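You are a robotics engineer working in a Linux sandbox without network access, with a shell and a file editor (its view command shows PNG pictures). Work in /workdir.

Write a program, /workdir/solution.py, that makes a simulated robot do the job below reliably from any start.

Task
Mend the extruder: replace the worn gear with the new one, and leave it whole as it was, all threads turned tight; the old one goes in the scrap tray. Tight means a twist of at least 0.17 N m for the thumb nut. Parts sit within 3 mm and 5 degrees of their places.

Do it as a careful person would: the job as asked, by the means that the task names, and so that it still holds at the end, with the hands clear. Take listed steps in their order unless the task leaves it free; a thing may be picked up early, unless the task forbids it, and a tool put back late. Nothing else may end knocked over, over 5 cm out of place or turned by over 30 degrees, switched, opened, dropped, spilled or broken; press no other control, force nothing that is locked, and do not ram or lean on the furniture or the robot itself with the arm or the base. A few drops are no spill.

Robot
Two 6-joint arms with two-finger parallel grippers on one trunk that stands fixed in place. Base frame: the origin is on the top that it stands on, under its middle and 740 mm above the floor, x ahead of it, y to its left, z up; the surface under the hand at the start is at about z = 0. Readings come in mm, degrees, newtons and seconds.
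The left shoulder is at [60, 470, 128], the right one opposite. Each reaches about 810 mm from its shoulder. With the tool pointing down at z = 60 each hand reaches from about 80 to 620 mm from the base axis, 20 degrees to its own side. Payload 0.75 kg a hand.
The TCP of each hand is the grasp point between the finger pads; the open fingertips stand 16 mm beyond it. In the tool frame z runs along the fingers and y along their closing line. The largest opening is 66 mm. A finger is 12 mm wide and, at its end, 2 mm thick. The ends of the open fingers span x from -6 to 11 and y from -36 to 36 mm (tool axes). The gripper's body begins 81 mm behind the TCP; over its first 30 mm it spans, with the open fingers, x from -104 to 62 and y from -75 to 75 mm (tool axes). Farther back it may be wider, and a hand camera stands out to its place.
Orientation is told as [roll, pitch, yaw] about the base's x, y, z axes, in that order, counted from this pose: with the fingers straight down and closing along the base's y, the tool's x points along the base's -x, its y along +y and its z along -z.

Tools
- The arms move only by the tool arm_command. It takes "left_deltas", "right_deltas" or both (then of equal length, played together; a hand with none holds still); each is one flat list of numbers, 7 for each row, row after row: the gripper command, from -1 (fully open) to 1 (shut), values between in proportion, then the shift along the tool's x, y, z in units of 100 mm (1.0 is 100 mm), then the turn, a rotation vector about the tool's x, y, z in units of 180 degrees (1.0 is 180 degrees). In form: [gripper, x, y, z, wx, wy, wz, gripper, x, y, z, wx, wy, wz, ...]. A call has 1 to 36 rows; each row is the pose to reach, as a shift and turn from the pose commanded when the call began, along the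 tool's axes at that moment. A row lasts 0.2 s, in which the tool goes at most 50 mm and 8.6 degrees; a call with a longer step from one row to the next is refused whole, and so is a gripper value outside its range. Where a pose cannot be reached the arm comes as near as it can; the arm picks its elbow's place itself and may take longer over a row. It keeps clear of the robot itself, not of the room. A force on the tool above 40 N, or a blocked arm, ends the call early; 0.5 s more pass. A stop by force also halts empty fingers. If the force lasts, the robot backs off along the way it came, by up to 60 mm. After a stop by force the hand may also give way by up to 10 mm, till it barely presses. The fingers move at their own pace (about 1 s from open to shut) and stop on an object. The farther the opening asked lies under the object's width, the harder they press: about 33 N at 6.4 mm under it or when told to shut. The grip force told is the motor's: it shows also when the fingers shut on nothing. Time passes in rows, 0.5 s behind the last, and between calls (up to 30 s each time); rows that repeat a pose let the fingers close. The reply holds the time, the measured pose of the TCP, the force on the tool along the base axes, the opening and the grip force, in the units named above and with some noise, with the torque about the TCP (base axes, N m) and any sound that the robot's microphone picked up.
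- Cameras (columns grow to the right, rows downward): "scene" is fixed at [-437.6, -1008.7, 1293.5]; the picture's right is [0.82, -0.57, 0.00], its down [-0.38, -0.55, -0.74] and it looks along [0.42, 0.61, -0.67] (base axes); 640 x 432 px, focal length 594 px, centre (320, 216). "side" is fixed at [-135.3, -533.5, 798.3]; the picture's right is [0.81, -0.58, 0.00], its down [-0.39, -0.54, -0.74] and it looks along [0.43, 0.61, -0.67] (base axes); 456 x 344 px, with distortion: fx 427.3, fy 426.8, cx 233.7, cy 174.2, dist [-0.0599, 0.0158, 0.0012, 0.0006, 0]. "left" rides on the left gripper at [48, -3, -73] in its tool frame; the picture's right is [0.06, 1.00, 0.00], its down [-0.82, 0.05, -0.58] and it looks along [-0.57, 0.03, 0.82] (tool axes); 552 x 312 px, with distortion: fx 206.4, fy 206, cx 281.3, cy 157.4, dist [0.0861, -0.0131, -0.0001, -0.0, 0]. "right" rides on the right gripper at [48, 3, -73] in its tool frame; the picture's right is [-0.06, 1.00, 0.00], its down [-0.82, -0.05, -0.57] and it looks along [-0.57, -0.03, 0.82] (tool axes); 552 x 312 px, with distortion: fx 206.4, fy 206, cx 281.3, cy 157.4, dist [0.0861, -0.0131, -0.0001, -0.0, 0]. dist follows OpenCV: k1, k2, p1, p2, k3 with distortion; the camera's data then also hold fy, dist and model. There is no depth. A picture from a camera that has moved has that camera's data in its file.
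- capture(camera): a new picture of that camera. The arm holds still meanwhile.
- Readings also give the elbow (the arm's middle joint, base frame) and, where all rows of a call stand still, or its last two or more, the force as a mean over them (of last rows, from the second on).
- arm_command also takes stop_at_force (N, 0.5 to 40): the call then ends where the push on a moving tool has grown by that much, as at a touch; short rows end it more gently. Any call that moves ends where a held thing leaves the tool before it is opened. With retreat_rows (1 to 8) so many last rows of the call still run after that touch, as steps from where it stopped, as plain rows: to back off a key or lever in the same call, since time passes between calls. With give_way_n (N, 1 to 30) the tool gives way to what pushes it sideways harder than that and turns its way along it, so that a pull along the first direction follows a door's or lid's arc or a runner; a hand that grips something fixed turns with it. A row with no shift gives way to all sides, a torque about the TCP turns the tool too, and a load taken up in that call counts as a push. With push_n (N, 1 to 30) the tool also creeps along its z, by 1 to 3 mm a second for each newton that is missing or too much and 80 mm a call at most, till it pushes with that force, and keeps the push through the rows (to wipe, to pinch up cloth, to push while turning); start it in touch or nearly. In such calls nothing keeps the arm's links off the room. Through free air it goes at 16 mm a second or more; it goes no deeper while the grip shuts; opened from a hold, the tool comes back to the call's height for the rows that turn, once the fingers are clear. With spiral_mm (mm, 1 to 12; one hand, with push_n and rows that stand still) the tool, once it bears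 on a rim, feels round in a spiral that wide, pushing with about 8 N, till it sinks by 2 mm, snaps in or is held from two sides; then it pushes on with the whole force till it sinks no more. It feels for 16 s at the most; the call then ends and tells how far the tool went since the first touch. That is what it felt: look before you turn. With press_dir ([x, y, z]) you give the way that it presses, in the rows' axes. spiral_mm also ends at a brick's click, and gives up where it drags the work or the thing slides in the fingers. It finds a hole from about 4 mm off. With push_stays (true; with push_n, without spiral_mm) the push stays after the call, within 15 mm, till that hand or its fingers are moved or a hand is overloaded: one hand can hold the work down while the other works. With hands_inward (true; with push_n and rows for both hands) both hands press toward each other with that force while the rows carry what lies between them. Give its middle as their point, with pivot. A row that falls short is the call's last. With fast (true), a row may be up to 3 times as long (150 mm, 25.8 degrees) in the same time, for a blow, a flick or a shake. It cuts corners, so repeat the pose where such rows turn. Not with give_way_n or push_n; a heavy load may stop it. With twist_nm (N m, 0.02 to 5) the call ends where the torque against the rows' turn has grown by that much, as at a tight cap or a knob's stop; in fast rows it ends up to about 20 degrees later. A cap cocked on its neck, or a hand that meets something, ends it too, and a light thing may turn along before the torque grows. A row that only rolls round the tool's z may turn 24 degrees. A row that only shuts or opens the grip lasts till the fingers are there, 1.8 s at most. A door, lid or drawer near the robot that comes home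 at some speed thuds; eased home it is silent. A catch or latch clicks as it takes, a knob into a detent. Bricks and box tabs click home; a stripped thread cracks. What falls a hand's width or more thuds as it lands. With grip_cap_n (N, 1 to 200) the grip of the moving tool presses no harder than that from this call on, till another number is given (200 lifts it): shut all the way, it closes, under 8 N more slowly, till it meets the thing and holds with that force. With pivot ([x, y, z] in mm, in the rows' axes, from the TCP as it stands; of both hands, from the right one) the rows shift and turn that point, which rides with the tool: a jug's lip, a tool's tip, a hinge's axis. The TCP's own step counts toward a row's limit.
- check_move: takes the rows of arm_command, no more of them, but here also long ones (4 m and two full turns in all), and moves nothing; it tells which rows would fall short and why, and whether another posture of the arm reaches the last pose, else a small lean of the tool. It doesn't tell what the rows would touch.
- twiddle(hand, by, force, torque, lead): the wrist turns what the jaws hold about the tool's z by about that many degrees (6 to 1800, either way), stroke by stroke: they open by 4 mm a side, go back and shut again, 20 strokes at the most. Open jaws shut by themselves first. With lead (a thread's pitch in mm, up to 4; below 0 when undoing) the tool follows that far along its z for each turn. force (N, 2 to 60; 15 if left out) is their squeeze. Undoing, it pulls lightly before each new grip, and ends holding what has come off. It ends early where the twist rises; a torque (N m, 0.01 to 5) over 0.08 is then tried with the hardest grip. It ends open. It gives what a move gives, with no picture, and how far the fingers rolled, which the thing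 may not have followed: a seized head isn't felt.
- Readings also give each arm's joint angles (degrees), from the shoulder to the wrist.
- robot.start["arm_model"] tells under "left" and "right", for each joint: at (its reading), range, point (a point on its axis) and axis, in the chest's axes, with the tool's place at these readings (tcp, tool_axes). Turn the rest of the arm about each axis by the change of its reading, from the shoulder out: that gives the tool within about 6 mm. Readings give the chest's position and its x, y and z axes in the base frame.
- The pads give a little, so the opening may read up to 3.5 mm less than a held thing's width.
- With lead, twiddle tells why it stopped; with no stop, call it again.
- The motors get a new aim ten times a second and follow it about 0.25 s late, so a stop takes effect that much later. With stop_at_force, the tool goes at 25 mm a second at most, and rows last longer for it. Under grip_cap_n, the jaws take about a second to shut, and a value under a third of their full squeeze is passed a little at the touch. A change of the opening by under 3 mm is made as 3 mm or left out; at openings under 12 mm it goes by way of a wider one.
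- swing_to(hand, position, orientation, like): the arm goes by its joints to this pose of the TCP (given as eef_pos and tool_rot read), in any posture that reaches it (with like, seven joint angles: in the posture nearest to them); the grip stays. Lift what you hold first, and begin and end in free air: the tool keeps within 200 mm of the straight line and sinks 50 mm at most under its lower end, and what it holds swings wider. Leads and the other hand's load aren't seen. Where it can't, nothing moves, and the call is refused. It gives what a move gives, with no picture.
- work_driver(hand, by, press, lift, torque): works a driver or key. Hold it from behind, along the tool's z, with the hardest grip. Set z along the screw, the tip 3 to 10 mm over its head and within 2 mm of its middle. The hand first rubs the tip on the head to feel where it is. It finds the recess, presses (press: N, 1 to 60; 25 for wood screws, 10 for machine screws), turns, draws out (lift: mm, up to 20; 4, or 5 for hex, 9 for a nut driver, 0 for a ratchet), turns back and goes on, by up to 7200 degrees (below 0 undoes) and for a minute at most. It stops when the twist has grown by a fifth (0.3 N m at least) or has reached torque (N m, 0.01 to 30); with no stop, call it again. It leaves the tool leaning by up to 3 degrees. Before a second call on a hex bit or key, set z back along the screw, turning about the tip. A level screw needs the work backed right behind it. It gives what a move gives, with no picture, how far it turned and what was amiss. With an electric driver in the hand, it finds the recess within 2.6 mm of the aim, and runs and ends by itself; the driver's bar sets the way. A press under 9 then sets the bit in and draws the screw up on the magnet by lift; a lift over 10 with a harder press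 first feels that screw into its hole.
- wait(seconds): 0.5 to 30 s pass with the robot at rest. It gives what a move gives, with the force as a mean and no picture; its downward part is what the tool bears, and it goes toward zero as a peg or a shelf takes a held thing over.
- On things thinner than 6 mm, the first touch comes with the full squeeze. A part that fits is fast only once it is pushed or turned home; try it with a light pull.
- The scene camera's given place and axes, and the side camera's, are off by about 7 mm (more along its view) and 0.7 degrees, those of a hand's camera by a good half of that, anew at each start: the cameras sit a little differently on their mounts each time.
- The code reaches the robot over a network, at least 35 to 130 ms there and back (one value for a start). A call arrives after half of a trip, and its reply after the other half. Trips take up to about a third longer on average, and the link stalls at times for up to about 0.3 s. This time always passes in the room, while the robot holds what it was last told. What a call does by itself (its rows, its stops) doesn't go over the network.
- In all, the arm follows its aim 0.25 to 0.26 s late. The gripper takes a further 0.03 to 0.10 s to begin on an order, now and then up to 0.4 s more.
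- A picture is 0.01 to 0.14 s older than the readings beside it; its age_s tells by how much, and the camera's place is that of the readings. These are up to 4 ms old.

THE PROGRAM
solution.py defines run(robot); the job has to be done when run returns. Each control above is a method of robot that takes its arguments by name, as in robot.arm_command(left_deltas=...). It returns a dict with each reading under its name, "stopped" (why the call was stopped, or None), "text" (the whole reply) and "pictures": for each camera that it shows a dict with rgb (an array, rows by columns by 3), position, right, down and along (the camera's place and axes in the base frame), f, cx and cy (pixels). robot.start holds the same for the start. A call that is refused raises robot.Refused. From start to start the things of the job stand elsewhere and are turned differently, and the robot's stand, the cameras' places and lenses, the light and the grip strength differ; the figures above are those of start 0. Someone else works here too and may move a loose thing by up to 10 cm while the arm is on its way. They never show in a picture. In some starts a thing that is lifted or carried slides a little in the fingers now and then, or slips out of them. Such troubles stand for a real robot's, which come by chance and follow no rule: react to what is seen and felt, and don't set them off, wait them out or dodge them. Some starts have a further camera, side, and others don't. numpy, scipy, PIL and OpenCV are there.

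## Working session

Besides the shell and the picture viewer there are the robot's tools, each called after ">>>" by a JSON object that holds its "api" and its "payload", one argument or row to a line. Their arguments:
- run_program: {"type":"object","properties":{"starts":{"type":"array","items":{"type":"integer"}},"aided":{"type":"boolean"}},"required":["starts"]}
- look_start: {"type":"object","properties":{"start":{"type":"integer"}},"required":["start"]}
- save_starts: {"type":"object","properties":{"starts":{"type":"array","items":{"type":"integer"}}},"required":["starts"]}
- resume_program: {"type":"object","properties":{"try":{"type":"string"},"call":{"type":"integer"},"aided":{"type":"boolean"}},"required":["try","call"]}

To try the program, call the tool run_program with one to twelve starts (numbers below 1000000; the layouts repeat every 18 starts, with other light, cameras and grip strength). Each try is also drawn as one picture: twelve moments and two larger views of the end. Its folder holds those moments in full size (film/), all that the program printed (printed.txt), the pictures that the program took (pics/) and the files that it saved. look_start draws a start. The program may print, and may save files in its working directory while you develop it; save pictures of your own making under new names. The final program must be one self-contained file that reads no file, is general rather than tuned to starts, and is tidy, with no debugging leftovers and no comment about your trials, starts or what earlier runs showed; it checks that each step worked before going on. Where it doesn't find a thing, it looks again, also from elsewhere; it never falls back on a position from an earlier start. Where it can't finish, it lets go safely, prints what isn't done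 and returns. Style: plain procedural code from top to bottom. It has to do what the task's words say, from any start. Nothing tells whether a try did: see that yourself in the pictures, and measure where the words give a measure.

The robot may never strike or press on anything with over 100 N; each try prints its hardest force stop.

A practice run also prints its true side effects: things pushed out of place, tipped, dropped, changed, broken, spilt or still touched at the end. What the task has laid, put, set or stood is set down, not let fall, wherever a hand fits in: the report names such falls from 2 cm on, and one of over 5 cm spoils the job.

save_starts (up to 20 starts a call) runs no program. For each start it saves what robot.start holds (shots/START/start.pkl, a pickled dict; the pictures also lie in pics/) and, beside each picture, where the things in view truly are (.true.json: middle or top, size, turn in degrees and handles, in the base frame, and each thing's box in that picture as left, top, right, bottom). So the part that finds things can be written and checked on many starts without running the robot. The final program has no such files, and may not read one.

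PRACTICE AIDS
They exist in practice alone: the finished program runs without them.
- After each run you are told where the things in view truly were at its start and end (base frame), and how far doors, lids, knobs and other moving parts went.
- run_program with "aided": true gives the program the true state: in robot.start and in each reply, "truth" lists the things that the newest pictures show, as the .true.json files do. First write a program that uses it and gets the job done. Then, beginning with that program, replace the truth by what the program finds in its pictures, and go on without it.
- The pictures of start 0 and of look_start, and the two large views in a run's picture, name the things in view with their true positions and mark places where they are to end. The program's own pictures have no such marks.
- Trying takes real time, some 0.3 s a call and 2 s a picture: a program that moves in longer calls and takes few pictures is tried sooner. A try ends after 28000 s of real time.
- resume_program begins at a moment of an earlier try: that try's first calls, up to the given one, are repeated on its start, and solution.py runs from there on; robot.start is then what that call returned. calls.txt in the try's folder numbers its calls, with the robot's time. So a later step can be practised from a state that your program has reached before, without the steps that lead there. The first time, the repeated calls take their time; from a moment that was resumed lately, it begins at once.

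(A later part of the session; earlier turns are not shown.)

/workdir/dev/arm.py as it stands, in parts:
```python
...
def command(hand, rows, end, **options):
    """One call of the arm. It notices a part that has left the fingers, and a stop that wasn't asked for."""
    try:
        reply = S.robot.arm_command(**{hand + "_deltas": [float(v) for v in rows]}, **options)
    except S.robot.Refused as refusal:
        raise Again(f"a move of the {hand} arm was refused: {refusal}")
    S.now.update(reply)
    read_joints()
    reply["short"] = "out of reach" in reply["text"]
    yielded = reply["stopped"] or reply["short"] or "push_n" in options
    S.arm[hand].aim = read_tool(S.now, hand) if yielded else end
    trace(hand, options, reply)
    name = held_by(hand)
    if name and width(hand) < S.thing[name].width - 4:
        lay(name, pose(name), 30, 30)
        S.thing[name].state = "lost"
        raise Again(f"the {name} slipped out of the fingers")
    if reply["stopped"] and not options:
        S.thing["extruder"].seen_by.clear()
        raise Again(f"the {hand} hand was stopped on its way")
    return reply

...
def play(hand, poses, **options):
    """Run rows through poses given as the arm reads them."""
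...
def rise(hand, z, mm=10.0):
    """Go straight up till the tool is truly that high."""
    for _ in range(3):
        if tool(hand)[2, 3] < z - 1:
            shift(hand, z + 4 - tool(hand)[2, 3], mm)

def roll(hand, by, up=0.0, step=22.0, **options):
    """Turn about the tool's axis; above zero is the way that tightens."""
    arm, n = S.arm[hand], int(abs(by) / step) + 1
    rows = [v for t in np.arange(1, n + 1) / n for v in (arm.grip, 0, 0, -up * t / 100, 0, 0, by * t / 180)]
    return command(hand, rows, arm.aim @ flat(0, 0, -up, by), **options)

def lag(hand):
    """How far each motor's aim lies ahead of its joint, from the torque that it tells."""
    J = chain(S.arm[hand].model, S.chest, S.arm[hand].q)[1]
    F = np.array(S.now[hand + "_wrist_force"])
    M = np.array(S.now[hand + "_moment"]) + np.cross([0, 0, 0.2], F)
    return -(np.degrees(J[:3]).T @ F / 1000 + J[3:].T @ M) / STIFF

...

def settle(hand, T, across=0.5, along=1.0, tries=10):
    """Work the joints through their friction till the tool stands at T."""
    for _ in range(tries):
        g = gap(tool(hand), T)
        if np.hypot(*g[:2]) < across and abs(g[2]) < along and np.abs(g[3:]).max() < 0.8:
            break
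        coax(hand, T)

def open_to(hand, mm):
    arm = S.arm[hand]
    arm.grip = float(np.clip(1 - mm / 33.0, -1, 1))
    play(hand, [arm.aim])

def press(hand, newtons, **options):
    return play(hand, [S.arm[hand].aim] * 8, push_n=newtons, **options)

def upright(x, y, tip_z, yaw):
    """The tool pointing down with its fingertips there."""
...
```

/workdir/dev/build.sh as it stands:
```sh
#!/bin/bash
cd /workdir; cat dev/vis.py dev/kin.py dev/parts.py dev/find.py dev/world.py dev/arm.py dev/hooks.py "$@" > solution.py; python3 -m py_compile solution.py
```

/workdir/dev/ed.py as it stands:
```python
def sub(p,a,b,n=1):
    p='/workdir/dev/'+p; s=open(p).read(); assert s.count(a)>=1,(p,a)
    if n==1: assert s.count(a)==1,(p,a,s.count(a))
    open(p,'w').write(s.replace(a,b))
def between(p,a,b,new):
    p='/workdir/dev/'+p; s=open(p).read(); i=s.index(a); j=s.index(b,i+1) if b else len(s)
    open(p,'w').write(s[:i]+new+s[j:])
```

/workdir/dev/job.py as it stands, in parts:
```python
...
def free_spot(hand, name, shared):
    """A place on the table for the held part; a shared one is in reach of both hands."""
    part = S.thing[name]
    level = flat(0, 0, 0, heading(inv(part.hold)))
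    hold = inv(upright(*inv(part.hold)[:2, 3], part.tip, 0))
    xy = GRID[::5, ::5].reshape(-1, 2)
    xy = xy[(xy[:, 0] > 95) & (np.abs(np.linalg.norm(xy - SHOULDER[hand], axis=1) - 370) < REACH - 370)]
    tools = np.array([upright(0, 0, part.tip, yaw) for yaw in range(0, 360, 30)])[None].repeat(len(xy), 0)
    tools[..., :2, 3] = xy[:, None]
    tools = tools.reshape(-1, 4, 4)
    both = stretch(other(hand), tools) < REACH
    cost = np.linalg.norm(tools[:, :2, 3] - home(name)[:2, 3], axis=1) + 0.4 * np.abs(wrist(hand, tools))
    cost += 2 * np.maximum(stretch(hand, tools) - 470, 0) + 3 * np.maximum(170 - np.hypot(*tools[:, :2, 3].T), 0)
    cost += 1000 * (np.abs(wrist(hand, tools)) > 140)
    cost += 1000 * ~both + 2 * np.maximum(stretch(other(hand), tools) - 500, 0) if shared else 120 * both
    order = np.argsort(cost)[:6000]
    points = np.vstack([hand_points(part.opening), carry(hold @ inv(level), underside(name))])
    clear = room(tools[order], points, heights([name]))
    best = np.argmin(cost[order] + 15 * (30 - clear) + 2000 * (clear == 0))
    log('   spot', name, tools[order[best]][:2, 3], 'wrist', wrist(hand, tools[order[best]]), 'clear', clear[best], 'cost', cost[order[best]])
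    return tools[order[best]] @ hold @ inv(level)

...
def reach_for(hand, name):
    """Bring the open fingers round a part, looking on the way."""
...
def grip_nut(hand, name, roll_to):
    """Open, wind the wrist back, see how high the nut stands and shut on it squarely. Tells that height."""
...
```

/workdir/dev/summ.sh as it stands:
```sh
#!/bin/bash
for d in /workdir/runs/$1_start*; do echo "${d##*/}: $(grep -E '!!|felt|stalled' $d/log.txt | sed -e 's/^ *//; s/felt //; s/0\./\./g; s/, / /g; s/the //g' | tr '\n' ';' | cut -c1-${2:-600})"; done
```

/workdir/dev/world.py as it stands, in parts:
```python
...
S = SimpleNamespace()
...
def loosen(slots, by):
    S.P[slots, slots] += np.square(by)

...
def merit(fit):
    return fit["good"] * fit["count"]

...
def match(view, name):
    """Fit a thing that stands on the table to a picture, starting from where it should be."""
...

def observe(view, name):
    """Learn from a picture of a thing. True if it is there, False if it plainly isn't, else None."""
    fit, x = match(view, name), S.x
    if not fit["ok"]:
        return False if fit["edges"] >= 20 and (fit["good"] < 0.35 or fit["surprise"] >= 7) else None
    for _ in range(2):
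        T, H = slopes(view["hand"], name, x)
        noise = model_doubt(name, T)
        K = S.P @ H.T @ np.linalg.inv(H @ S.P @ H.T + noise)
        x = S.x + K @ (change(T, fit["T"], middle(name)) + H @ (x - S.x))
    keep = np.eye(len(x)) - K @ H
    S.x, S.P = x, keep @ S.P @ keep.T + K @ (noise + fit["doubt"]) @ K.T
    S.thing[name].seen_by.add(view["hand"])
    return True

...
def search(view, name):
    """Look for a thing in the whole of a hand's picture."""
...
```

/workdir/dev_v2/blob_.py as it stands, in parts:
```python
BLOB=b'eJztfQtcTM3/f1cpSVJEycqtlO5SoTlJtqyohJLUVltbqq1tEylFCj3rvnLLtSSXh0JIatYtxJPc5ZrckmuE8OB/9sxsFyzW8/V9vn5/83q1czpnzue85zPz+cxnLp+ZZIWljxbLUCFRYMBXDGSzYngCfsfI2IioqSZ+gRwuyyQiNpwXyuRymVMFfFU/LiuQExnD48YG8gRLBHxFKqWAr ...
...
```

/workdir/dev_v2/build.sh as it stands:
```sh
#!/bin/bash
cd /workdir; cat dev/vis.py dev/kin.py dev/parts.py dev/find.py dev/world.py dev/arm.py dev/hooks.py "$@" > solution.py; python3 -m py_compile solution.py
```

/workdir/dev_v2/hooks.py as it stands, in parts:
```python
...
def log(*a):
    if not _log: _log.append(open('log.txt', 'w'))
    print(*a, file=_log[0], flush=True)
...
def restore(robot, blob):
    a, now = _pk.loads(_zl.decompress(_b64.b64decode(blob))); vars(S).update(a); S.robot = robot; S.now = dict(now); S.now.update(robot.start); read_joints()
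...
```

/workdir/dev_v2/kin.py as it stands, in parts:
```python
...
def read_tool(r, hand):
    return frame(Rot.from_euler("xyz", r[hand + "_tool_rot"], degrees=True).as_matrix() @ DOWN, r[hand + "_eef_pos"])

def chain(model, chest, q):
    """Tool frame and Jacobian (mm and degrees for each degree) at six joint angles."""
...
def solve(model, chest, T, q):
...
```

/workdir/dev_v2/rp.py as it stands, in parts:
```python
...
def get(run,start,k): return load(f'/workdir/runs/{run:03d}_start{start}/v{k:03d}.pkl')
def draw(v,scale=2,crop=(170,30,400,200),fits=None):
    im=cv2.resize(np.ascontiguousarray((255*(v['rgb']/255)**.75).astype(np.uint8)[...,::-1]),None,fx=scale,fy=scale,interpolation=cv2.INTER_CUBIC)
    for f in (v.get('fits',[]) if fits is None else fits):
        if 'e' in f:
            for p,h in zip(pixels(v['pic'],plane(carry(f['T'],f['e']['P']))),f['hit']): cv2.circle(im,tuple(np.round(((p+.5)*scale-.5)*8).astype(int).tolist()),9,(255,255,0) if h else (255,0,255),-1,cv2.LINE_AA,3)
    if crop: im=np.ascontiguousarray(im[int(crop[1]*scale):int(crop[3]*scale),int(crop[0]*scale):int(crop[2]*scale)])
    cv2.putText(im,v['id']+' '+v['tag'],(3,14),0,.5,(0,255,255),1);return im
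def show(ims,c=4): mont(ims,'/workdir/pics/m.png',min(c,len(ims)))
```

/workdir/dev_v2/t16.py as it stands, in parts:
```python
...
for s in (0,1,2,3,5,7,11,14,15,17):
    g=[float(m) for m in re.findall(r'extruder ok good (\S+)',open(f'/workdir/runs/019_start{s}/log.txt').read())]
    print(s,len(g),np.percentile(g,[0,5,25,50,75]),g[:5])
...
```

>>> {"api": "run_program", "payload": {
  "starts": [18,19,20,21,22,23,24,25,26,27,28,29]
}}

```text
start 18: the program ran to its end; ended at 1023 s after 712 calls; force stops 0; side effects: none; picture: runs/022_start18/film.png
truly, at the start (base frame, mm): extruder middle [242.0, 126.0, 50.0], turned -50.0 degrees; new gear middle [309.0, 370.0, 15.0], turned -112.0 degrees; idler lever middle [254.0, 93.0, 73.0], turned -50.0 degrees; extruder cover middle [235.0, 135.0, 83.0], turned -50.0 degrees; thumb nut middle [200.0, 177.0, 93.0], turned -50.0 degrees; thumb nut middle [281.0, 104.0, 92.0], turned -50.0 degrees; feed knob middle [226.0, 146.0, 99.0], turned -50.0 degrees; worn gear middle [246.0, 121.0, 68.0], turned -50.0 degrees; extruder tray top [404.0, -216.0, 4.0], turned -99.0 degrees; scrap tray middle [404.0, -216.0, 8.0], turned -99.0 degrees; extruder leaflet middle [579.0, 142.0, 133.0], turned -95.0 degrees; extruder spares tray middle [309.0, 370.0, 8.0], turned -112.0 degrees
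truly, at the end (base frame, mm): extruder middle [241.0, 130.0, 50.0], turned -50.0 degrees; new gear middle [246.0, 125.0, 68.0], turned -157.0 degrees; idler lever middle [254.0, 96.0, 73.0], turned -50.0 degrees; extruder cover middle [233.0, 139.0, 83.0], turned -50.0 degrees; thumb nut middle [199.0, 180.0, 92.0], turned -162.0 degrees; thumb nut middle [280.0, 108.0, 92.0], turned -70.0 degrees; feed knob middle [225.0, 149.0, 99.0], turned -51.0 degrees; worn gear middle [403.0, -216.0, 15.0], turned 163.0 degrees; extruder tray top [404.0, -216.0, 4.0], turned -99.0 degrees; extruder spares tray middle [309.0, 370.0, 8.0], turned -112.0 degrees; scrap tray middle [404.0, -216.0, 8.0], turned -99.0 degrees; extruder leaflet middle [579.0, 142.0, 133.0], turned -95.0 degrees

start 19: the program ran to its end; ended at 1086 s after 724 calls; force stops 0; side effects: none; picture: runs/022_start19/film.png
truly, at the start (base frame, mm): extruder middle [205.0, 118.0, 50.0], turned -139.0 degrees; new gear middle [329.0, 481.0, 15.0], turned -115.0 degrees; idler lever middle [172.0, 105.0, 73.0], turned -139.0 degrees; extruder cover middle [213.0, 126.0, 83.0], turned -139.0 degrees; thumb nut middle [254.0, 162.0, 93.0], turned -139.0 degrees; thumb nut middle [184.0, 79.0, 92.0], turned -139.0 degrees; feed knob middle [223.0, 135.0, 99.0], turned -139.0 degrees; worn gear middle [199.0, 114.0, 68.0], turned -139.0 degrees; extruder tray top [292.0, -132.0, 4.0], turned -75.0 degrees; spool stand leaflet middle [525.0, -815.0, 173.0], turned -90.0 degrees; extruder spares tray middle [329.0, 481.0, 8.0], turned -115.0 degrees; scrap tray middle [292.0, -132.0, 8.0], turned -75.0 degrees; extruder leaflet middle [531.0, 38.0, 133.0], turned -93.0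 degrees
truly, at the end (base frame, mm): extruder middle [202.0, 120.0, 50.0], turned -139.0 degrees; new gear middle [197.0, 115.0, 68.0], turned 101.0 degrees; idler lever middle [169.0, 106.0, 73.0], turned -139.0 degrees; extruder cover middle [211.0, 127.0, 83.0], turned -138.0 degrees; thumb nut middle [252.0, 164.0, 92.0], turned -150.0 degrees; thumb nut middle [181.0, 80.0, 92.0], turned 15.0 degrees; feed knob middle [221.0, 137.0, 99.0], turned -138.0 degrees; worn gear middle [289.0, -130.0, 15.0], turned -89.0 degrees; extruder tray top [292.0, -132.0, 4.0], turned -75.0 degrees; extruder spares tray middle [329.0, 481.0, 8.0], turned -115.0 degrees; scrap tray middle [292.0, -132.0, 8.0], turned -75.0 degrees; extruder leaflet middle [531.0, 38.0, 133.0], turned -93.0 degrees

start 20: the program ran to its end; ended at 1121 s after 801 calls; force stops 1, the hardest at 40 N; side effects: none; picture: runs/022_start20/film.png
truly, at the start (base frame, mm): extruder middle [359.0, 84.0, 50.0], turned -85.0 degrees; new gear middle [266.0, 398.0, 15.0], turned -112.0 degrees; idler lever middle [351.0, 50.0, 73.0], turned -85.0 degrees; extruder cover middle [358.0, 95.0, 83.0], turned -85.0 degrees; thumb nut middle [353.0, 150.0, 93.0], turned -85.0 degrees; thumb nut middle [379.0, 44.0, 92.0], turned -85.0 degrees; feed knob middle [357.0, 109.0, 99.0], turned -85.0 degrees; worn gear middle [360.0, 77.0, 68.0], turned -85.0 degrees; extruder tray top [271.0, -186.0, 4.0], turned -55.0 degrees; scrap tray middle [271.0, -186.0, 8.0], turned -55.0 degrees; extruder leaflet middle [610.0, 79.0, 133.0], turned -87.0 degrees; extruder spares tray middle [266.0, 398.0, 8.0], turned -112.0 degrees
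truly, at the end (base frame, mm): extruder middle [358.0, 85.0, 50.0], turned -88.0 degrees; new gear middle [359.0, 78.0, 68.0], turned 176.0 degrees; idler lever middle [348.0, 51.0, 73.0], turned -87.0 degrees; extruder cover middle [359.0, 95.0, 83.0], turned -88.0 degrees; thumb nut middle [356.0, 151.0, 92.0], turned -67.0 degrees; thumb nut middle [376.0, 44.0, 92.0], turned 40.0 degrees; feed knob middle [357.0, 110.0, 99.0], turned -87.0 degrees; worn gear middle [273.0, -183.0, 15.0], turned -134.0 degrees; extruder tray top [271.0, -186.0, 4.0], turned -55.0 degrees; extruder spares tray middle [266.0, 398.0, 8.0], turned -112.0 degrees; scrap tray middle [271.0, -186.0, 8.0], turned -55.0 degrees

start 21: the program ran to its end; ended at 1118 s after 785 calls; force stops 0; side effects: none; picture: runs/022_start21/film.png
truly, at the start (base frame, mm): extruder middle [220.0, 105.0, 50.0], turned -51.0 degrees; new gear middle [390.0, 348.0, 15.0], turned -91.0 degrees; idler lever middle [232.0, 72.0, 73.0], turned -51.0 degrees; extruder cover middle [213.0, 114.0, 83.0], turned -51.0 degrees; thumb nut middle [178.0, 156.0, 93.0], turned -51.0 degrees; thumb nut middle [259.0, 83.0, 92.0], turned -51.0 degrees; feed knob middle [204.0, 125.0, 99.0], turned -51.0 degrees; worn gear middle [225.0, 100.0, 68.0], turned -51.0 degrees; extruder tray top [249.0, -209.0, 4.0], turned -64.0 degrees; extruder leaflet middle [510.0, -35.0, 133.0], turned -91.0 degrees; scrap tray middle [249.0, -209.0, 8.0], turned -64.0 degrees; extruder spares tray middle [390.0, 348.0, 8.0], turned -91.0 degrees
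truly, at the end (base frame, mm): extruder middle [221.0, 110.0, 50.0], turned -49.0 degrees; new gear middle [226.0, 104.0, 68.0], turned -120.0 degrees; idler lever middle [234.0, 76.0, 73.0], turned -49.0 degrees; extruder cover middle [214.0, 117.0, 83.0], turned -49.0 degrees; thumb nut middle [178.0, 159.0, 92.0], turned -158.0 degrees; thumb nut middle [261.0, 88.0, 92.0], turned -57.0 degrees; feed knob middle [205.0, 128.0, 99.0], turned -50.0 degrees; worn gear middle [247.0, -212.0, 15.0], turned -90.0 degrees; extruder tray top [249.0, -209.0, 4.0], turned -64.0 degrees; scrap tray middle [249.0, -209.0, 8.0], turned -64.0 degrees; extruder spares tray middle [390.0, 348.0, 8.0], turned -91.0 degrees; extruder leaflet middle [510.0, -35.0, 133.0], turned -91.0 degrees

start 22: the program ran to its end; ended at 1185 s after 826 calls; force stops 0; side effects: none; picture: runs/022_start22/film.png
truly, at the start (base frame, mm): extruder middle [310.0, 64.0, 50.0], turned -103.0 degrees; new gear middle [292.0, 386.0, 15.0], turned -89.0 degrees; idler lever middle [291.0, 35.0, 73.0], turned -103.0 degrees; extruder cover middle [313.0, 75.0, 83.0], turned -103.0 degrees; thumb nut middle [325.0, 129.0, 93.0], turned -103.0 degrees; thumb nut middle [317.0, 20.0, 92.0], turned -103.0 degrees; feed knob middle [316.0, 89.0, 99.0], turned -103.0 degrees; worn gear middle [309.0, 58.0, 68.0], turned -103.0 degrees; extruder tray top [434.0, -207.0, 4.0], turned -65.0 degrees; scrap tray middle [434.0, -207.0, 8.0], turned -65.0 degrees; extruder spares tray middle [292.0, 386.0, 8.0], turned -89.0 degrees; extruder leaflet middle [605.0, 193.0, 133.0], turned -91.0 degrees
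truly, at the end (base frame, mm): extruder middle [303.0, 67.0, 50.0], turned -110.0 degrees; new gear middle [300.0, 61.0, 68.0], turned 177.0 degrees; idler lever middle [281.0, 39.0, 73.0], turned -110.0 degrees; extruder cover middle [307.0, 77.0, 83.0], turned -110.0 degrees; thumb nut middle [325.0, 129.0, 92.0], turned -150.0 degrees; thumb nut middle [304.0, 22.0, 92.0], turned 17.0 degrees; feed knob middle [311.0, 91.0, 99.0], turned -109.0 degrees; worn gear middle [435.0, -212.0, 15.0], turned -162.0 degrees; extruder tray top [434.0, -207.0, 4.0], turned -65.0 degrees; extruder spares tray middle [292.0, 386.0, 8.0], turned -89.0 degrees; scrap tray middle [434.0, -207.0, 8.0], turned -65.0 degrees; extruder leaflet middle [605.0, 193.0, 133.0], turned -91.0 degrees

start 23: the program ran to its end; ended at 1126 s after 798 calls; force stops 0; side effects: none; picture: runs/022_start23/film.png
truly, at the start (base frame, mm): extruder middle [263.0, 50.0, 50.0], turned -132.0 degrees; new gear middle [278.0, 418.0, 15.0], turned -90.0 degrees; idler lever middle [231.0, 33.0, 73.0], turned -132.0 degrees; extruder cover middle [270.0, 58.0, 83.0], turned -132.0 degrees; thumb nut middle [307.0, 99.0, 93.0], turned -132.0 degrees; thumb nut middle [246.0, 8.0, 92.0], turned -132.0 degrees; feed knob middle [279.0, 68.0, 99.0], turned -132.0 degrees; worn gear middle [258.0, 45.0, 68.0], turned -132.0 degrees; extruder tray top [283.0, -227.0, 4.0], turned -75.0 degrees; scrap tray middle [283.0, -227.0, 8.0], turned -75.0 degrees; extruder leaflet middle [526.0, 47.0, 133.0], turned -87.0 degrees; extruder spares tray middle [278.0, 418.0, 8.0], turned -90.0 degrees
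truly, at the end (base frame, mm): extruder middle [259.0, 53.0, 50.0], turned -131.0 degrees; new gear middle [255.0, 47.0, 68.0], turned 158.0 degrees; idler lever middle [228.0, 35.0, 73.0], turned -131.0 degrees; extruder cover middle [266.0, 60.0, 83.0], turned -131.0 degrees; thumb nut middle [303.0, 102.0, 92.0], turned -159.0 degrees; thumb nut middle [243.0, 11.0, 92.0], turned -18.0 degrees; feed knob middle [276.0, 72.0, 99.0], turned -132.0 degrees; worn gear middle [285.0, -229.0, 15.0], turned 21.0 degrees; extruder tray top [283.0, -227.0, 4.0], turned -75.0 degrees; extruder spares tray middle [278.0, 418.0, 8.0], turned -90.0 degrees; scrap tray middle [283.0, -227.0, 8.0], turned -75.0 degrees; extruder leaflet middle [526.0, 47.0, 133.0], turned -87.0 degrees

start 24: the program ran to its end; ended at 1126 s after 800 calls; force stops 0; side effects: none; picture: runs/022_start24/film.png
truly, at the start (base frame, mm): extruder middle [305.0, 138.0, 50.0], turned -51.0 degrees; new gear middle [293.0, 402.0, 15.0], turned -88.0 degrees; idler lever middle [316.0, 104.0, 73.0], turned -51.0 degrees; extruder cover middle [298.0, 146.0, 83.0], turned -51.0 degrees; thumb nut middle [264.0, 189.0, 93.0], turned -51.0 degrees; thumb nut middle [344.0, 115.0, 92.0], turned -51.0 degrees; feed knob middle [289.0, 157.0, 99.0], turned -51.0 degrees; worn gear middle [309.0, 132.0, 68.0], turned -51.0 degrees; extruder tray top [303.0, -190.0, 4.0], turned -115.0 degrees; scrap tray middle [303.0, -190.0, 8.0], turned -115.0 degrees; extruder leaflet middle [565.0, 146.0, 133.0], turned -94.0 degrees; extruder spares tray middle [293.0, 402.0, 8.0], turned -88.0 degrees
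truly, at the end (base frame, mm): extruder middle [305.0, 139.0, 50.0], turned -52.0 degrees; new gear middle [309.0, 133.0, 68.0], turned -123.0 degrees; idler lever middle [316.0, 105.0, 73.0], turned -52.0 degrees; extruder cover middle [298.0, 147.0, 83.0], turned -52.0 degrees; thumb nut middle [264.0, 190.0, 92.0], turned -165.0 degrees; thumb nut middle [343.0, 116.0, 92.0], turned 27.0 degrees; feed knob middle [289.0, 158.0, 99.0], turned -52.0 degrees; worn gear middle [301.0, -188.0, 15.0], turned -160.0 degrees; extruder tray top [303.0, -190.0, 4.0], turned -115.0 degrees; extruder spares tray middle [293.0, 402.0, 8.0], turned -88.0 degrees; scrap tray middle [303.0, -190.0, 8.0], turned -115.0 degrees; extruder leaflet middle [565.0, 146.0, 133.0], turned -94.0 degrees

start 25: the program ran to its end; ended at 1050 s after 736 calls; force stops 0; side effects: none; picture: runs/022_start25/film.png
truly, at the start (base frame, mm): extruder middle [269.0, 99.0, 50.0], turned -94.0 degrees; new gear middle [369.0, 438.0, 15.0], turned -120.0 degrees; idler lever middle [255.0, 67.0, 73.0], turned -94.0 degrees; extruder cover middle [270.0, 110.0, 83.0], turned -94.0 degrees; thumb nut middle [274.0, 165.0, 93.0], turned -94.0 degrees; thumb nut middle [282.0, 56.0, 92.0], turned -94.0 degrees; feed knob middle [271.0, 124.0, 99.0], turned -94.0 degrees; worn gear middle [269.0, 92.0, 68.0], turned -94.0 degrees; extruder tray top [162.0, -165.0, 4.0], turned -71.0 degrees; extruder leaflet middle [463.0, 48.0, 133.0], turned -86.0 degrees; scrap tray middle [162.0, -165.0, 8.0], turned -71.0 degrees; extruder spares tray middle [369.0, 438.0, 8.0], turned -120.0 degrees
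truly, at the end (base frame, mm): extruder middle [271.0, 101.0, 50.0], turned -97.0 degrees; new gear middle [270.0, 94.0, 68.0], turned 144.0 degrees; idler lever middle [256.0, 69.0, 73.0], turned -97.0 degrees; extruder cover middle [273.0, 111.0, 83.0], turned -97.0 degrees; thumb nut middle [279.0, 166.0, 92.0], turned -85.0 degrees; thumb nut middle [282.0, 57.0, 92.0], turned 62.0 degrees; feed knob middle [274.0, 126.0, 99.0], turned -98.0 degrees; worn gear middle [159.0, -167.0, 15.0], turned 179.0 degrees; extruder tray top [162.0, -165.0, 4.0], turned -71.0 degrees; extruder spares tray middle [369.0, 438.0, 8.0], turned -120.0 degrees; scrap tray middle [162.0, -165.0, 8.0], turned -71.0 degrees; extruder leaflet middle [463.0, 48.0, 133.0], turned -86.0 degrees

start 26: the program ran to its end; ended at 1262 s after 906 calls; force stops 0; side effects: none; picture: runs/022_start26/film.png
truly, at the start (base frame, mm): extruder middle [350.0, 105.0, 50.0], turned -124.0 degrees; new gear middle [362.0, 425.0, 15.0], turned -63.0 degrees; idler lever middle [321.0, 84.0, 73.0], turned -124.0 degrees; extruder cover middle [356.0, 115.0, 83.0], turned -124.0 degrees; thumb nut middle [386.0, 160.0, 93.0], turned -124.0 degrees; thumb nut middle [340.0, 62.0, 92.0], turned -124.0 degrees; feed knob middle [364.0, 126.0, 99.0], turned -124.0 degrees; worn gear middle [346.0, 100.0, 68.0], turned -124.0 degrees; extruder tray top [319.0, -136.0, 4.0], turned -118.0 degrees; scrap tray middle [319.0, -136.0, 8.0], turned -118.0 degrees; extruder leaflet middle [599.0, 121.0, 133.0], turned -93.0 degrees; extruder spares tray middle [362.0, 425.0, 8.0], turned -63.0 degrees
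truly, at the end (base frame, mm): extruder middle [347.0, 106.0, 50.0], turned -124.0 degrees; new gear middle [343.0, 100.0, 68.0], turned -172.0 degrees; idler lever middle [319.0, 85.0, 73.0], turned -124.0 degrees; extruder cover middle [353.0, 114.0, 83.0], turned -124.0 degrees; thumb nut middle [384.0, 160.0, 92.0], turned -148.0 degrees; thumb nut middle [336.0, 62.0, 92.0], turned -13.0 degrees; feed knob middle [361.0, 126.0, 99.0], turned -123.0 degrees; worn gear middle [317.0, -135.0, 15.0], turned -152.0 degrees; extruder tray top [319.0, -136.0, 4.0], turned -118.0 degrees; extruder spares tray middle [362.0, 425.0, 8.0], turned -63.0 degrees; scrap tray middle [319.0, -136.0, 8.0], turned -118.0 degrees; extruder leaflet middle [599.0, 121.0, 133.0], turned -93.0 degrees

start 27: the program ran to its end; ended at 1237 s after 849 calls; force stops 0; side effects: none; picture: runs/022_start27/film.png
truly, at the start (base frame, mm): extruder middle [248.0, 138.0, 50.0], turned -85.0 degrees; new gear middle [317.0, 374.0, 15.0], turned -80.0 degrees; idler lever middle [239.0, 104.0, 73.0], turned -85.0 degrees; extruder cover middle [248.0, 149.0, 83.0], turned -85.0 degrees; thumb nut middle [243.0, 204.0, 93.0], turned -85.0 degrees; thumb nut middle [268.0, 98.0, 92.0], turned -85.0 degrees; feed knob middle [246.0, 163.0, 99.0], turned -85.0 degrees; worn gear middle [249.0, 132.0, 68.0], turned -85.0 degrees; extruder tray top [262.0, -212.0, 4.0], turned -106.0 degrees; extruder spares tray middle [317.0, 374.0, 8.0], turned -80.0 degrees; extruder leaflet middle [588.0, 142.0, 133.0], turned -98.0 degrees; scrap tray middle [262.0, -212.0, 8.0], turned -106.0 degrees; spool stand leaflet middle [575.0, -865.0, 173.0], turned -90.0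 degrees
truly, at the end (base frame, mm): extruder middle [248.0, 140.0, 50.0], turned -86.0 degrees; new gear middle [249.0, 133.0, 68.0], turned -146.0 degrees; idler lever middle [240.0, 105.0, 73.0], turned -86.0 degrees; extruder cover middle [248.0, 151.0, 83.0], turned -86.0 degrees; thumb nut middle [243.0, 206.0, 92.0], turned -76.0 degrees; thumb nut middle [268.0, 99.0, 92.0], turned 66.0 degrees; feed knob middle [246.0, 165.0, 99.0], turned -100.0 degrees; worn gear middle [259.0, -211.0, 15.0], turned 164.0 degrees; extruder tray top [262.0, -212.0, 4.0], turned -106.0 degrees; extruder spares tray middle [317.0, 374.0, 8.0], turned -80.0 degrees; scrap tray middle [262.0, -212.0, 8.0], turned -106.0 degrees; extruder leaflet middle [588.0, 142.0, 133.0], turned -98.0 degrees

start 28: the program ran to its end; ended at 1101 s after 760 calls; force stops 0; side effects: none; picture: runs/022_start28/film.png
truly, at the start (base frame, mm): extruder middle [221.0, 178.0, 50.0], turned -105.0 degrees; new gear middle [277.0, 433.0, 15.0], turned -69.0 degrees; idler lever middle [201.0, 149.0, 73.0], turned -105.0 degrees; extruder cover middle [223.0, 189.0, 83.0], turned -105.0 degrees; thumb nut middle [237.0, 242.0, 93.0], turned -105.0 degrees; thumb nut middle [225.0, 133.0, 92.0], turned -105.0 degrees; feed knob middle [227.0, 202.0, 99.0], turned -105.0 degrees; worn gear middle [219.0, 171.0, 68.0], turned -105.0 degrees; extruder tray top [406.0, -155.0, 4.0], turned -91.0 degrees; extruder spares tray middle [277.0, 433.0, 8.0], turned -69.0 degrees; extruder leaflet middle [513.0, 223.0, 133.0], turned -86.0 degrees; spool stand leaflet middle [525.0, -815.0, 173.0], turned -90.0 degrees; scrap tray middle [406.0, -155.0, 8.0], turned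 -91.0 degrees
truly, at the end (base frame, mm): extruder middle [219.0, 179.0, 50.0], turned -104.0 degrees; new gear middle [218.0, 172.0, 68.0], turned -164.0 degrees; idler lever middle [200.0, 150.0, 73.0], turned -103.0 degrees; extruder cover middle [222.0, 190.0, 83.0], turned -103.0 degrees; thumb nut middle [235.0, 243.0, 92.0], turned -94.0 degrees; thumb nut middle [225.0, 135.0, 92.0], turned 36.0 degrees; feed knob middle [225.0, 203.0, 99.0], turned -103.0 degrees; worn gear middle [403.0, -151.0, 15.0], turned -89.0 degrees; extruder tray top [406.0, -155.0, 4.0], turned -91.0 degrees; extruder spares tray middle [277.0, 433.0, 8.0], turned -69.0 degrees; extruder leaflet middle [513.0, 223.0, 133.0], turned -86.0 degrees; scrap tray middle [406.0, -155.0, 8.0], turned -91.0 degrees

start 29: the program ran to its end; ended at 1126 s after 746 calls; force stops 0; side effects: none; picture: runs/022_start29/film.png
truly, at the start (base frame, mm): extruder middle [241.0, 30.0, 50.0], turned -70.0 degrees; new gear middle [266.0, 314.0, 15.0], turned -71.0 degrees; idler lever middle [242.0, -5.0, 73.0], turned -70.0 degrees; extruder cover middle [238.0, 41.0, 83.0], turned -70.0 degrees; thumb nut middle [219.0, 92.0, 93.0], turned -70.0 degrees; thumb nut middle [271.0, -4.0, 92.0], turned -70.0 degrees; feed knob middle [233.0, 54.0, 99.0], turned -70.0 degrees; worn gear middle [244.0, 24.0, 68.0], turned -70.0 degrees; extruder tray top [289.0, -240.0, 4.0], turned -67.0 degrees; scrap tray middle [289.0, -240.0, 8.0], turned -67.0 degrees; extruder spares tray middle [266.0, 314.0, 8.0], turned -71.0 degrees; extruder leaflet middle [605.0, 28.0, 133.0], turned -87.0 degrees
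truly, at the end (base frame, mm): extruder middle [247.0, 46.0, 50.0], turned -62.0 degrees; new gear middle [250.0, 40.0, 68.0], turned -98.0 degrees; idler lever middle [252.0, 11.0, 73.0], turned -62.0 degrees; extruder cover middle [242.0, 56.0, 83.0], turned -63.0 degrees; thumb nut middle [217.0, 104.0, 92.0], turned 1.0 degrees; thumb nut middle [281.0, 16.0, 92.0], turned 115.0 degrees; feed knob middle [236.0, 68.0, 99.0], turned 117.0 degrees; worn gear middle [288.0, -239.0, 15.0], turned 179.0 degrees; extruder tray top [289.0, -240.0, 4.0], turned -67.0 degrees; extruder spares tray middle [266.0, 314.0, 8.0], turned -71.0 degrees; scrap tray middle [289.0, -240.0, 8.0], turned -67.0 degrees
```

```bash
cd /workdir && mkdir -p dev_v3 && cp dev/{vis,kin,parts,find,world,arm,hooks,job}.py dev_v3/; dev/summ.sh 022 500; grep -h -B3 -A3 'passed its limit' runs/022_start20/log.txt | cut -c1-170
```

```text
022_start18: [.22 .24 .23 .27];[.15 .19 .18 .24 .33];
022_start19: [.26 .34];!! nut B is not where it was;[.27];
022_start20: [.08 .09 .14 .18 .19];[.18 .06 .15 .18 .18];[.23 .08 .15 .15 .18];[.17 .07 .18 .2 .24];[.19 .21 .27];!! left hand was stopped on its way;
022_start21: [.24 .27];[.18 .21 .13 .04 .14];[.24 .22 .26 .16 .09];[.23 .27];stalled [-.3 -.6 1.2];
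022_start22: !! worn gear is not where it was;[.23 .23 .32];[.16 .2 .22 .23 .33];!! knob is not where it was;
022_start23: [.11 .15 .17 .22 .29];[.14 .23 .22 .25 .28];stalled [ .9  .6 1. ];
022_start24: [.17 .13 .1 .21 .26];[.22 .22 .17 .08 .2];[.25 .19 .18 .1 .12];[.23 .26 .23 .06 .15];[.13 .07 .19 .26 .32];
022_start25: [.2 .25 .27];[.13 .11 .16 .2 .13];[.23 .3];
022_start26: [.11 .26 .24 .23 .26];[.16 .15 .1 .11 .23];[.18 .17 .09 .1 .21];[.14 .17 .12 .1 .21];[.15 .09 .17 .19 .19];[.14 .13 .14 .14 .26];[.21 .16 .07 .15 .22];[.2 .17 .08 .15 .21];stalled [-.4  .2  9. ];
022_start27: [.05 .17 .18 .14 .21];[.15 .08 .15 .21 .26];[.21 .17 .13 .09 .09];[.21 .19 .18 .1 .16];[.14 .09 .19 .18 .2];[.15 .18 .13 .21 .2];[.2 .16 .16 .09 .08];[.26 .19 .23 .17 .13];stalled [.4 .2 9.2];
022_start28: [.1 .19 .17 .28];stalled [ .7  1.4 12.4];[.25 .22 .11 .16 .16];[.23 .21 .19 .12 .13];[.3];stalled [1.6 1.2 9.2];
022_start29: [.22 .25 .34];[.18 .23 .28];
   at [-0.3  0.2  6.1]
1107.4 l [-25.1   0.4  91. ] F [-6.2  5.7 24.5] Mz 0.03 q6 55 w 26.8 {'push_n': 20}  ['heard: snap']
   seat [-0.1  0.1 -1.4]
1108.2 l [-23.9   1.8  85.8] F [ 3.4 -3.8  0.5] Mz -0.03 q6 55 w 32.6  stopped in row 1 (left hand): the force on the tool passed its limit at 40 N (the readings are from
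!! the left hand was stopped on its way
== again_1108 1108.2
1110.3 l [-26.2   0.2 116.3] F [ 1.  -2.7 -6.2] Mz 0.02 q6 55 w 39.2   ['stops so far: 1, the hardest at 40 N']
```

```bash
cd /workdir && cat > dev/drift.py <<'E'
import re,sys,glob,numpy as np
for f in sorted(glob.glob(f'/workdir/runs/{sys.argv[1]}_start{sys.argv[2] if len(sys.argv)>2 else "*"}/log.txt')):
    acc=np.zeros(3); out=[]
    for l in open(f):
        m=re.search(r'extruder ok .* d \[(.*)\]',l)
        if m:
            d=np.array(m.group(1).split(),float); acc+=d[[0,1,5]]
        if l.startswith('==') and 'again' not in l:
            if 'survey' not in l and (np.hypot(*acc[:2])>4 or abs(acc[2])>3): out.append(f"{l.split()[1]} {np.round(acc).astype(int)}")
            acc[:]=0
    print(f.split('/')[-2],'; '.join(out))
E
python3 dev/drift.py 022; awk '/== take_off_knob/,/== take_off_nutB/' runs/022_start29/log.txt | grep -E 'extruder ok|==' | awk '{print}' | sed 's/extruder ok good//' | cut -c1-80 | awk 'NR%1==0' | head -n 34
```

```text
022_start18 
022_start19 
022_start20 put_on_knob [-2 -1  5]
022_start21 
022_start22 take_off_nutB [ 2 -9 -4]
022_start23 
022_start24 
022_start25 
022_start26 
022_start27 
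022_start28 
022_start29 scrap_worngear [4 9 2]; put_on_nutB [-7 10  7]
== take_off_knob 78.9
  v13  0.93 n 167 sur 0.8 d [-0.   0.1  0.3 -0.   0.1  0. ]
  v14  0.90 n 177 sur 0.7 d [ 0.  -0.1  0.2 -0.   0.  -0. ]
  v15  0.91 n 165 sur 1.3 d [ 0.2 -0.1  0.1 -0.  -0.   0. ]
  v16  0.76 n 208 sur 0.7 d [-0.1 -0.1  0.2 -0.   0.  -0. ]
  v17  0.85 n 171 sur 1.5 d [-0.2  0.  -0.  -0.1 -0.   0. ]
  v18  0.90 n 121 sur 0.7 d [-0.  -0.3  0.1 -0.  -0.   0. ]
  v19  0.93 n 125 sur 0.7 d [-0.2  0.2 -0.1 -0.  -0.   0.1]
  v20  0.93 n 115 sur 0.3 d [ 0.1  0.1  0.  -0.  -0.   0. ]
  v21  0.90 n 122 sur 0.8 d [ 0.3 -0.1  0.2 -0.  -0.  -0. ]
  v22  0.88 n 115 sur 0.5 d [-0.3 -0.   0.  -0.   0.  -0. ]
  v23  0.92 n 120 sur 0.4 d [ 0.   0.1  0.1 -0.   0.   0.1]
  v24  0.91 n 120 sur 0.3 d [-0.  -0.  -0.1  0.   0.  -0.1]
  v25  0.93 n 117 sur 0.4 d [-0.1 -0.   0.  -0.   0.  -0. ]
  v26  0.92 n 117 sur 0.4 d [-0.2  0.1 -0.  -0.   0.   0. ]
== take_off_nutA 245.0
  v30  0.96 n 328 sur 0.9 d [-0.6  0.1 -0.4  0.  -0.1 -0.1]
  v31  0.96 n 279 sur 2.2 d [ 0.3 -0.1 -0.5 -0.  -0.1 -0.1]
  v32  0.96 n 277 sur 0.5 d [ 0.1 -0.1  0.1 -0.   0.  -0. ]
  v33  0.94 n 275 sur 0.9 d [ 0.  -0.1 -0.1 -0.   0.  -0. ]
  v34  0.91 n 260 sur 2.1 d [ 0.1 -0.   0.1  0.   0.1  0.2]
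  v35  0.94 n 246 sur 1.1 d [-0.2  0.2  0.3 -0.  -0.   0.2]
  v36  0.93 n 242 sur 1.1 d [-0.2  0.7  0.1  0.   0.   0.2]
  v37  0.92 n 239 sur 2.1 d [-0.  -0.2  0.6 -0.  -0.1  0.1]
  v38  0.93 n 245 sur 1.9 d [-0.5  1.  -0.2  0.   0.   0.5]
  v39  0.91 n 237 sur 0.7 d [-0.1 -0.2 -0.1 -0.   0.   0.2]
  v40  0.91 n 241 sur 0.7 d [-0.1  0.1  0.2  0.   0.  -0.1]
  v41  0.91 n 231 sur 0.8 d [ 0.6  0.1  0.  -0.  -0.  -0. ]
  v42  0.92 n 239 sur 0.4 d [-0.2  0.2 -0.   0.  -0.   0. ]
  v43  0.91 n 235 sur 0.7 d [-0.  -0.2  0.1 -0.  -0.   0.2]
== take_off_nutB 389.9
```

```bash
cd /workdir && awk '/== put_on_nutA/,/== put_on_nutB/' runs/022_start29/log.txt | grep -E 'extruder ok|twist_nm|play' | sed 's/extruder ok good//; s/{.twist.*//' | cut -c1-90 | tail -n 32; echo; awk '/== take_off_nutA/,/== take_off_nutB/' runs/022_start22/log.txt | grep -v -E 'nut B ok|w 3[56]' | sed 's/extruder ok good//' | cut -c1-90 | sed -n '8,40p'
```

```text
  v121  0.97 n 340 sur 1.3 d [-0.2  0.4  0.2 -0.  -0.1  0.1]
  v122  0.98 n 345 sur 0.7 d [ 0.1 -0.   0.1  0.1 -0.   0. ]
  v123  0.95 n 340 sur 1.4 d [ 0.2 -0.1 -0.1  0.1 -0.   0. ]
  v124  0.84 n 158 sur 0.8 d [ 0.1 -0.   0.1  0.1 -0.  -0.1]
   play [0.6 0.1 4.4] [ 0.  0. -0.]
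931.8 l [41.2 16.4 91.8] F [ 3.6 -5.7  3.5] Mz 0.03 q6 -135 w 22.3 
  v125  0.85 n 159 sur 1.6 d [-0.4  0.7 -0.2  0.1  0.   0.4]
   play [0.5 0.2 3.5] [-0.   0.1 -0. ]
944.4 l [41.7 16.8 87.9] F [  5.5 -11.2   3.6] Mz 0.03 q6 -135 w 22.3 
  v126  0.83 n 151 sur 1.5 d [-0.6  0.4 -0.1  0.  -0.   0.5]
   play [0.5 0.2 3. ] [ 0.  0. -0.]
961.2 l [42.5 16.3 89.6] F [-2.1  4.4 -1.4] Mz 0.02 q6 -135 w 22.3 
  v127  0.84 n 159 sur 0.9 d [-0.2  0.2 -0.2  0.  -0.  -0. ]
   play [0.6 0.1 2.5] [ 0.   0.1 -0. ]
972.1 l [38.7 18.7 90.4] F [ 2.9 -5.   7.1] Mz 0.03 q6 -134 w 22.3 
  v128  0.85 n 166 sur 6.2 d [-1.9  2.9 -0.1  0.  -0.   2.1]
   play [0.6 0.2 2.1] [ 0.   0.1 -0. ]
983.7 l [41.6 16.8 88.6] F [-1.7  3.1 -0.3] Mz 0.05 q6 -135 w 22.3 
  v129  0.85 n 149 sur 1.8 d [-0.3  0.7  0.   0.1 -0.   0.6]
   play [0.7 0.1 1.5] [ 0.1  0.1 -0. ]
1002.3 l [40.8 18.7 87.9] F [-0.6  3.8 -2.9] Mz 0.09 q6 -135 w 22.3 
  v130  0.83 n 151 sur 4.0 d [-1.3  1.8 -0.   0.   0.   1.4]
   play [0.6 0.2 0.9] [ 0.   0.1 -0. ]
1021.3 l [41.1 18.1 87.1] F [ 2.8 -6.8  0. ] Mz 0.09 q6 -135 w 22.3 
  v131  0.83 n 162 sur 3.0 d [-0.8  1.6 -0.2  0.1 -0.   0.8]
   play [0.6 0.2 0.2] [ 0.1  0.1 -0. ]
1039.7 l [40.7 18.3 88.9] F [-2.2  4.5  0.1] Mz -0.17 q6 -69 w 22.3 
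  v132  0.86 n 153 sur 4.8 d [-1.7  1.9  0.   0.   0.   1.7]
   play [ 0.6  0.2 -0.2] [ 0.   0.1 -0. ]
  v133  0.96 n 215 sur 1.3 d [-0.3 -0.3  0.5  0.   0.1 -0.1]
   play [ 0.5  0.2 -0.4] [ 0.1 -0.  -0. ]

243.4 l [42.  14.1 87.6] F [  7.3 -11.8  -0.3] Mz 0.0 q6 -133 w 22.8   
246.6 l [41.7 10.3 88.5] F [-1.8  2.4  0.3] Mz 0.02 q6 136 w 22.8   
  v35 extruder NO good 0.45 n 127 sur 5.1 d [ 0.5 -2.9 -0.4 -0.  -0.1 -1.4]
  v35 nut B NO good 0.10 n 5 sur 0.3 d [-0.1 -0.1  0.5  0.   0.   0. ]
   play [0.  0.  0.8] [0. 0. 0.]
253.5 l [43.8 15.6 90.6] F [ 3.1 -5.4  2.1] Mz 0.0 q6 -134 w 21.4   
256.7 l [50.5  9.9 92.4] F [-0.2 -4.9 -3.6] Mz -0.1 q6 135 w 20.3   
  v36  0.70 n 195 sur 5.6 d [ 1.9 -4.7 -0.5 -0.1 -0.  -1.8]
   play [-0.2 -0.1  1. ] [-0. -0.  0.]
268.5 l [41.8 16.7 87.8] F [  6.  -11.1  -0.4] Mz -0.02 q6 -133 w 22.4   
271.7 l [42.9 16.2 88.4] F [  8.  -14.5  -0.1] Mz -0.04 q6 137 w 22.2   
  v37  0.68 n 198 sur 1.3 d [-0.  -0.4 -0.4 -0.  -0.   0.1]
   play [-0.1 -0.2  1.6] [-0.  0.  0.]
283.6 l [41.7 14.9 88.8] F [ 1.1 -0.3  2. ] Mz -0.02 q6 -133 w 22.3   
286.9 l [40.8 14.7 88.9] F [ 4.  -8.7  4. ] Mz -0.05 q6 137 w 22.3   
  v38  0.58 n 176 sur 2.2 d [-0.3 -1.1 -0.2 -0.   0.  -0.9]
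   play [0.  0.  2.2] [-0.  0. -0.]
298.6 l [42.3 15.2 89.1] F [ 2.  -3.   0.2] Mz -0.02 q6 -133 w 22.3   
301.8 l [41.8 16.1 89.8] F [  8.4 -13.2   1.2] Mz -0.08 q6 136 w 22.2   
  v39  0.57 n 170 sur 1.0 d [ 0.3 -0.2 -0.2  0.  -0.  -0.3]
   play [0.  0.2 2.9] [ 0.  0. -0.]
310.3 l [42.  16.8 90.4] F [ 4.2 -7.3  1.1] Mz -0.06 q6 -133 w 22.2   
313.5 l [42.4 16.4 91. ] F [ 6.  -9.1 -0.3] Mz 0.01 q6 136 w 22.2   
  v40  0.59 n 173 sur 0.9 d [-0.4 -0.4 -0.   0.   0.   0.1]
   play [-0.  -0.   3.3] [-0.1  0.  -0. ]
321.8 l [42.2 14.9 89.8] F [-0.6  1.1  0.1] Mz -0.02 q6 -134 w 22.3   
325.0 l [40.7 14.6 90.4] F [-3.5  5.7  0.1] Mz -0.02 q6 136 w 22.3   
  v41  0.56 n 168 sur 2.1 d [-0.  -1.1 -0.2  0.   0.  -0.8]
   play [ 0.  -0.2  3.8] [-0.  0.  0.]
334.1 l [42.2 16.8 90.5] F [-2.6  4.7 -3.3] Mz -0.02 q6 -133 w 22.2   
337.3 l [42.9 16.  91.3] F [-2.4  6.2 -6.9] Mz -0.04 q6 137 w 22.2   
  v42  0.60 n 174 sur 0.9 d [ 0.3 -0.4 -0.1  0.  -0.  -0.1]
   play [-0.1 -0.3  4.2] [0. 0. 0.]
```

```bash
cd /workdir/dev && python3 - <<'E'
from ed import *
sub('arm.py','''    reply["short"] = "out of reach" in reply["text"]
    yielded = reply["stopped"] or reply["short"] or "push_n" in options
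    S.arm[hand].aim = read_tool(S.now, hand) if yielded else end
''','''    arm, reply["short"] = S.arm[hand], "out of reach" in reply["text"]
    if reply["stopped"] or reply["short"]:
        arm.aim = read_tool(S.now, hand)
    else:
        arm.aim = chain(arm.model, S.chest, arm.q + lag(hand))[0] if "push_n" in options else end
''')
sub('arm.py','''def settle(hand''','''def ease(hand):
    """Take the strain off the motors, so that the tool neither pushes nor creeps."""
    arm = S.arm[hand]
    play(hand, [chain(arm.model, S.chest, solve(arm.model, S.chest, arm.aim, arm.q) - lag(hand))[0]] * 2)

def settle(hand''')
sub('arm.py','''    return play(hand, [S.arm[hand].aim] * 8, push_n=newtons, **options)
''','''    play(hand, [S.arm[hand].aim] * 8, push_n=newtons, **options)
    ease(hand)
''')
sub('job.py','''    part = S.thing[name]
    open_to(hand, 0)
''','''    part = S.thing[name]
    ease(hand)
    open_to(hand, 0)
''')
between('world.py','def observe(view, name):','    if not fit["ok"]:','''def observe(view, name):
    """Learn from a picture of a thing, which may have been nudged. True if it is there, False if it plainly isn't."""
    fit, x, before = match(view, name), S.x, S.P.copy()
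    if fit["good"] < 0.72 or fit["surprise"] > 3.5:
        loosen(S.thing[name].slots, [4, 4, 3])
        nudged = match(view, name)
        if nudged["ok"] and merit(nudged) > merit(fit) * (0.95 if fit["surprise"] > 3.5 else 1.2):
            fit = nudged
        else:
            S.P = before
''')
E
cat > t22.py <<'E'
from rp import *
for k in (35,36,38,41):
    v=get(22,22,k); r=observe(v,'extruder'); print(k,r,[(round(f['good'],2),f['count'],round(f['surprise'],1),f['d'].round(1)) for f in v['fits']])
E
python3 t22.py; cat blob.py x6.py
```

```text
35 True [(np.float64(0.45), 127, np.float64(5.1), array([ 0.5, -2.9, -0.4, -0. , -0.1, -1.4])), (np.float64(0.69), 188, np.float64(1.8), array([ 0.5, -4.1, -0.3, -0.1, -0. , -2.5]))]
36 True [(np.float64(0.7), 195, np.float64(5.6), array([ 1.9, -4.7, -0.5, -0.1, -0. , -1.8])), (np.float64(0.7), 195, np.float64(2.1), array([ 1.9, -4.7, -0.5, -0.1, -0. , -1.8]))]
38 True [(np.float64(0.58), 176, np.float64(2.2), array([-0.3, -1.1, -0.2, -0. ,  0. , -0.9])), (np.float64(0.58), 176, np.float64(0.7), array([-0.3, -1.1, -0.2,  0. ,  0. , -0.9]))]
41 True [(np.float64(0.56), 168, np.float64(2.1), array([-0. , -1.1, -0.2,  0. ,  0. , -0.8])), (np.float64(0.56), 168, np.float64(0.9), array([-0. , -1.1, -0.2,  0. ,  0. , -0.9]))]
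import sys,glob,zlib,base64,pickle
d=glob.glob(f'/workdir/runs/{int(sys.argv[1]):03d}_start{sys.argv[2]}')[0];b=open(f'{d}/state_{sys.argv[3]}.pkl','rb').read()
t=pickle.loads(b)[1]['time'];rows=[l.split() for l in open(d+'/calls.txt')]
k=[int(r[0]) for r in rows if r[0].isdigit() and abs(float(r[1])-t)<0.051 and r[3]!='capture']
open('/workdir/dev/blob_.py','w').write(f'BLOB={base64.b64encode(zlib.compress(b))!r}\nLABEL={sys.argv[3]!r}\n');print(d.split('/')[-1],'call',k)
def run(robot):
    restore(robot, BLOB); h = 'left'
    for k in range(22):
        r = roll(h, 5); r = S.robot.wait(seconds=1.0)
        log('   M', r['left_moment'], r['left_joint angles'][6], [l for l in r['text'].split('\n') if 'heard' in l], [(t['name'][:8], t['yaw']) for t in S.robot.capture(camera='side')['truth'] if t['name'] in ('thumb nut', 'extruder')])
```

```bash
cd /workdir/dev && python3 - <<'E'
from rp import *
ims=[]
for k in (34,41):
    v=get(22,22,k); ims.append(draw(v,1.3,(60,0,500,260),v['old']))
show(ims,2)
E
```

```text
(no output)
```

View /workdir/pics/m.png

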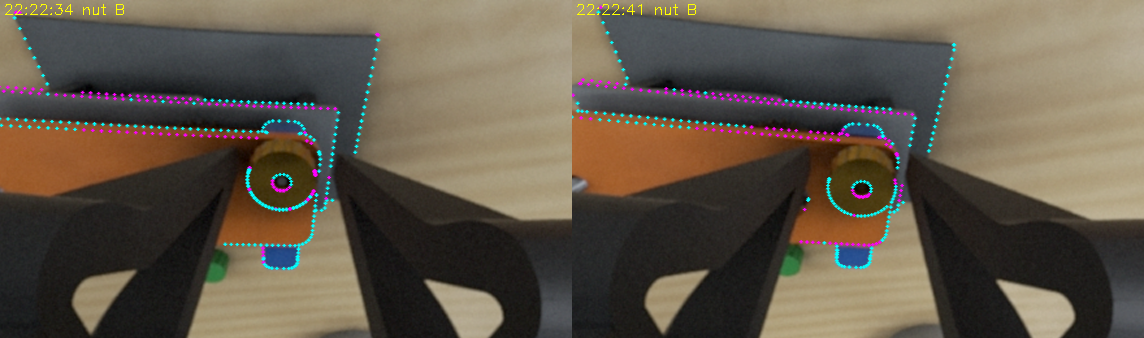

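```bash
cd /workdir && cat > dev/x7.py <<'E'
def run(robot):
    restore(robot, BLOB); h = 'left'
    for name in ('nut A', 'nut B'):
        reach_for(h, name); grip_nut(h, name, 0); felt = []
        for k in range(16):
            r = roll(h, -1.5); felt.append(S.robot.wait(seconds=0.6)['left_moment'][2])
        print(name, felt)
        open_to(h, 36); rise(h, 150)
E
python3 dev/blob.py 22 27 put_on_nutB; dev/build.sh dev/blob_.py dev/job.py dev/x7.py
```

```text
022_start27 call [802]
```

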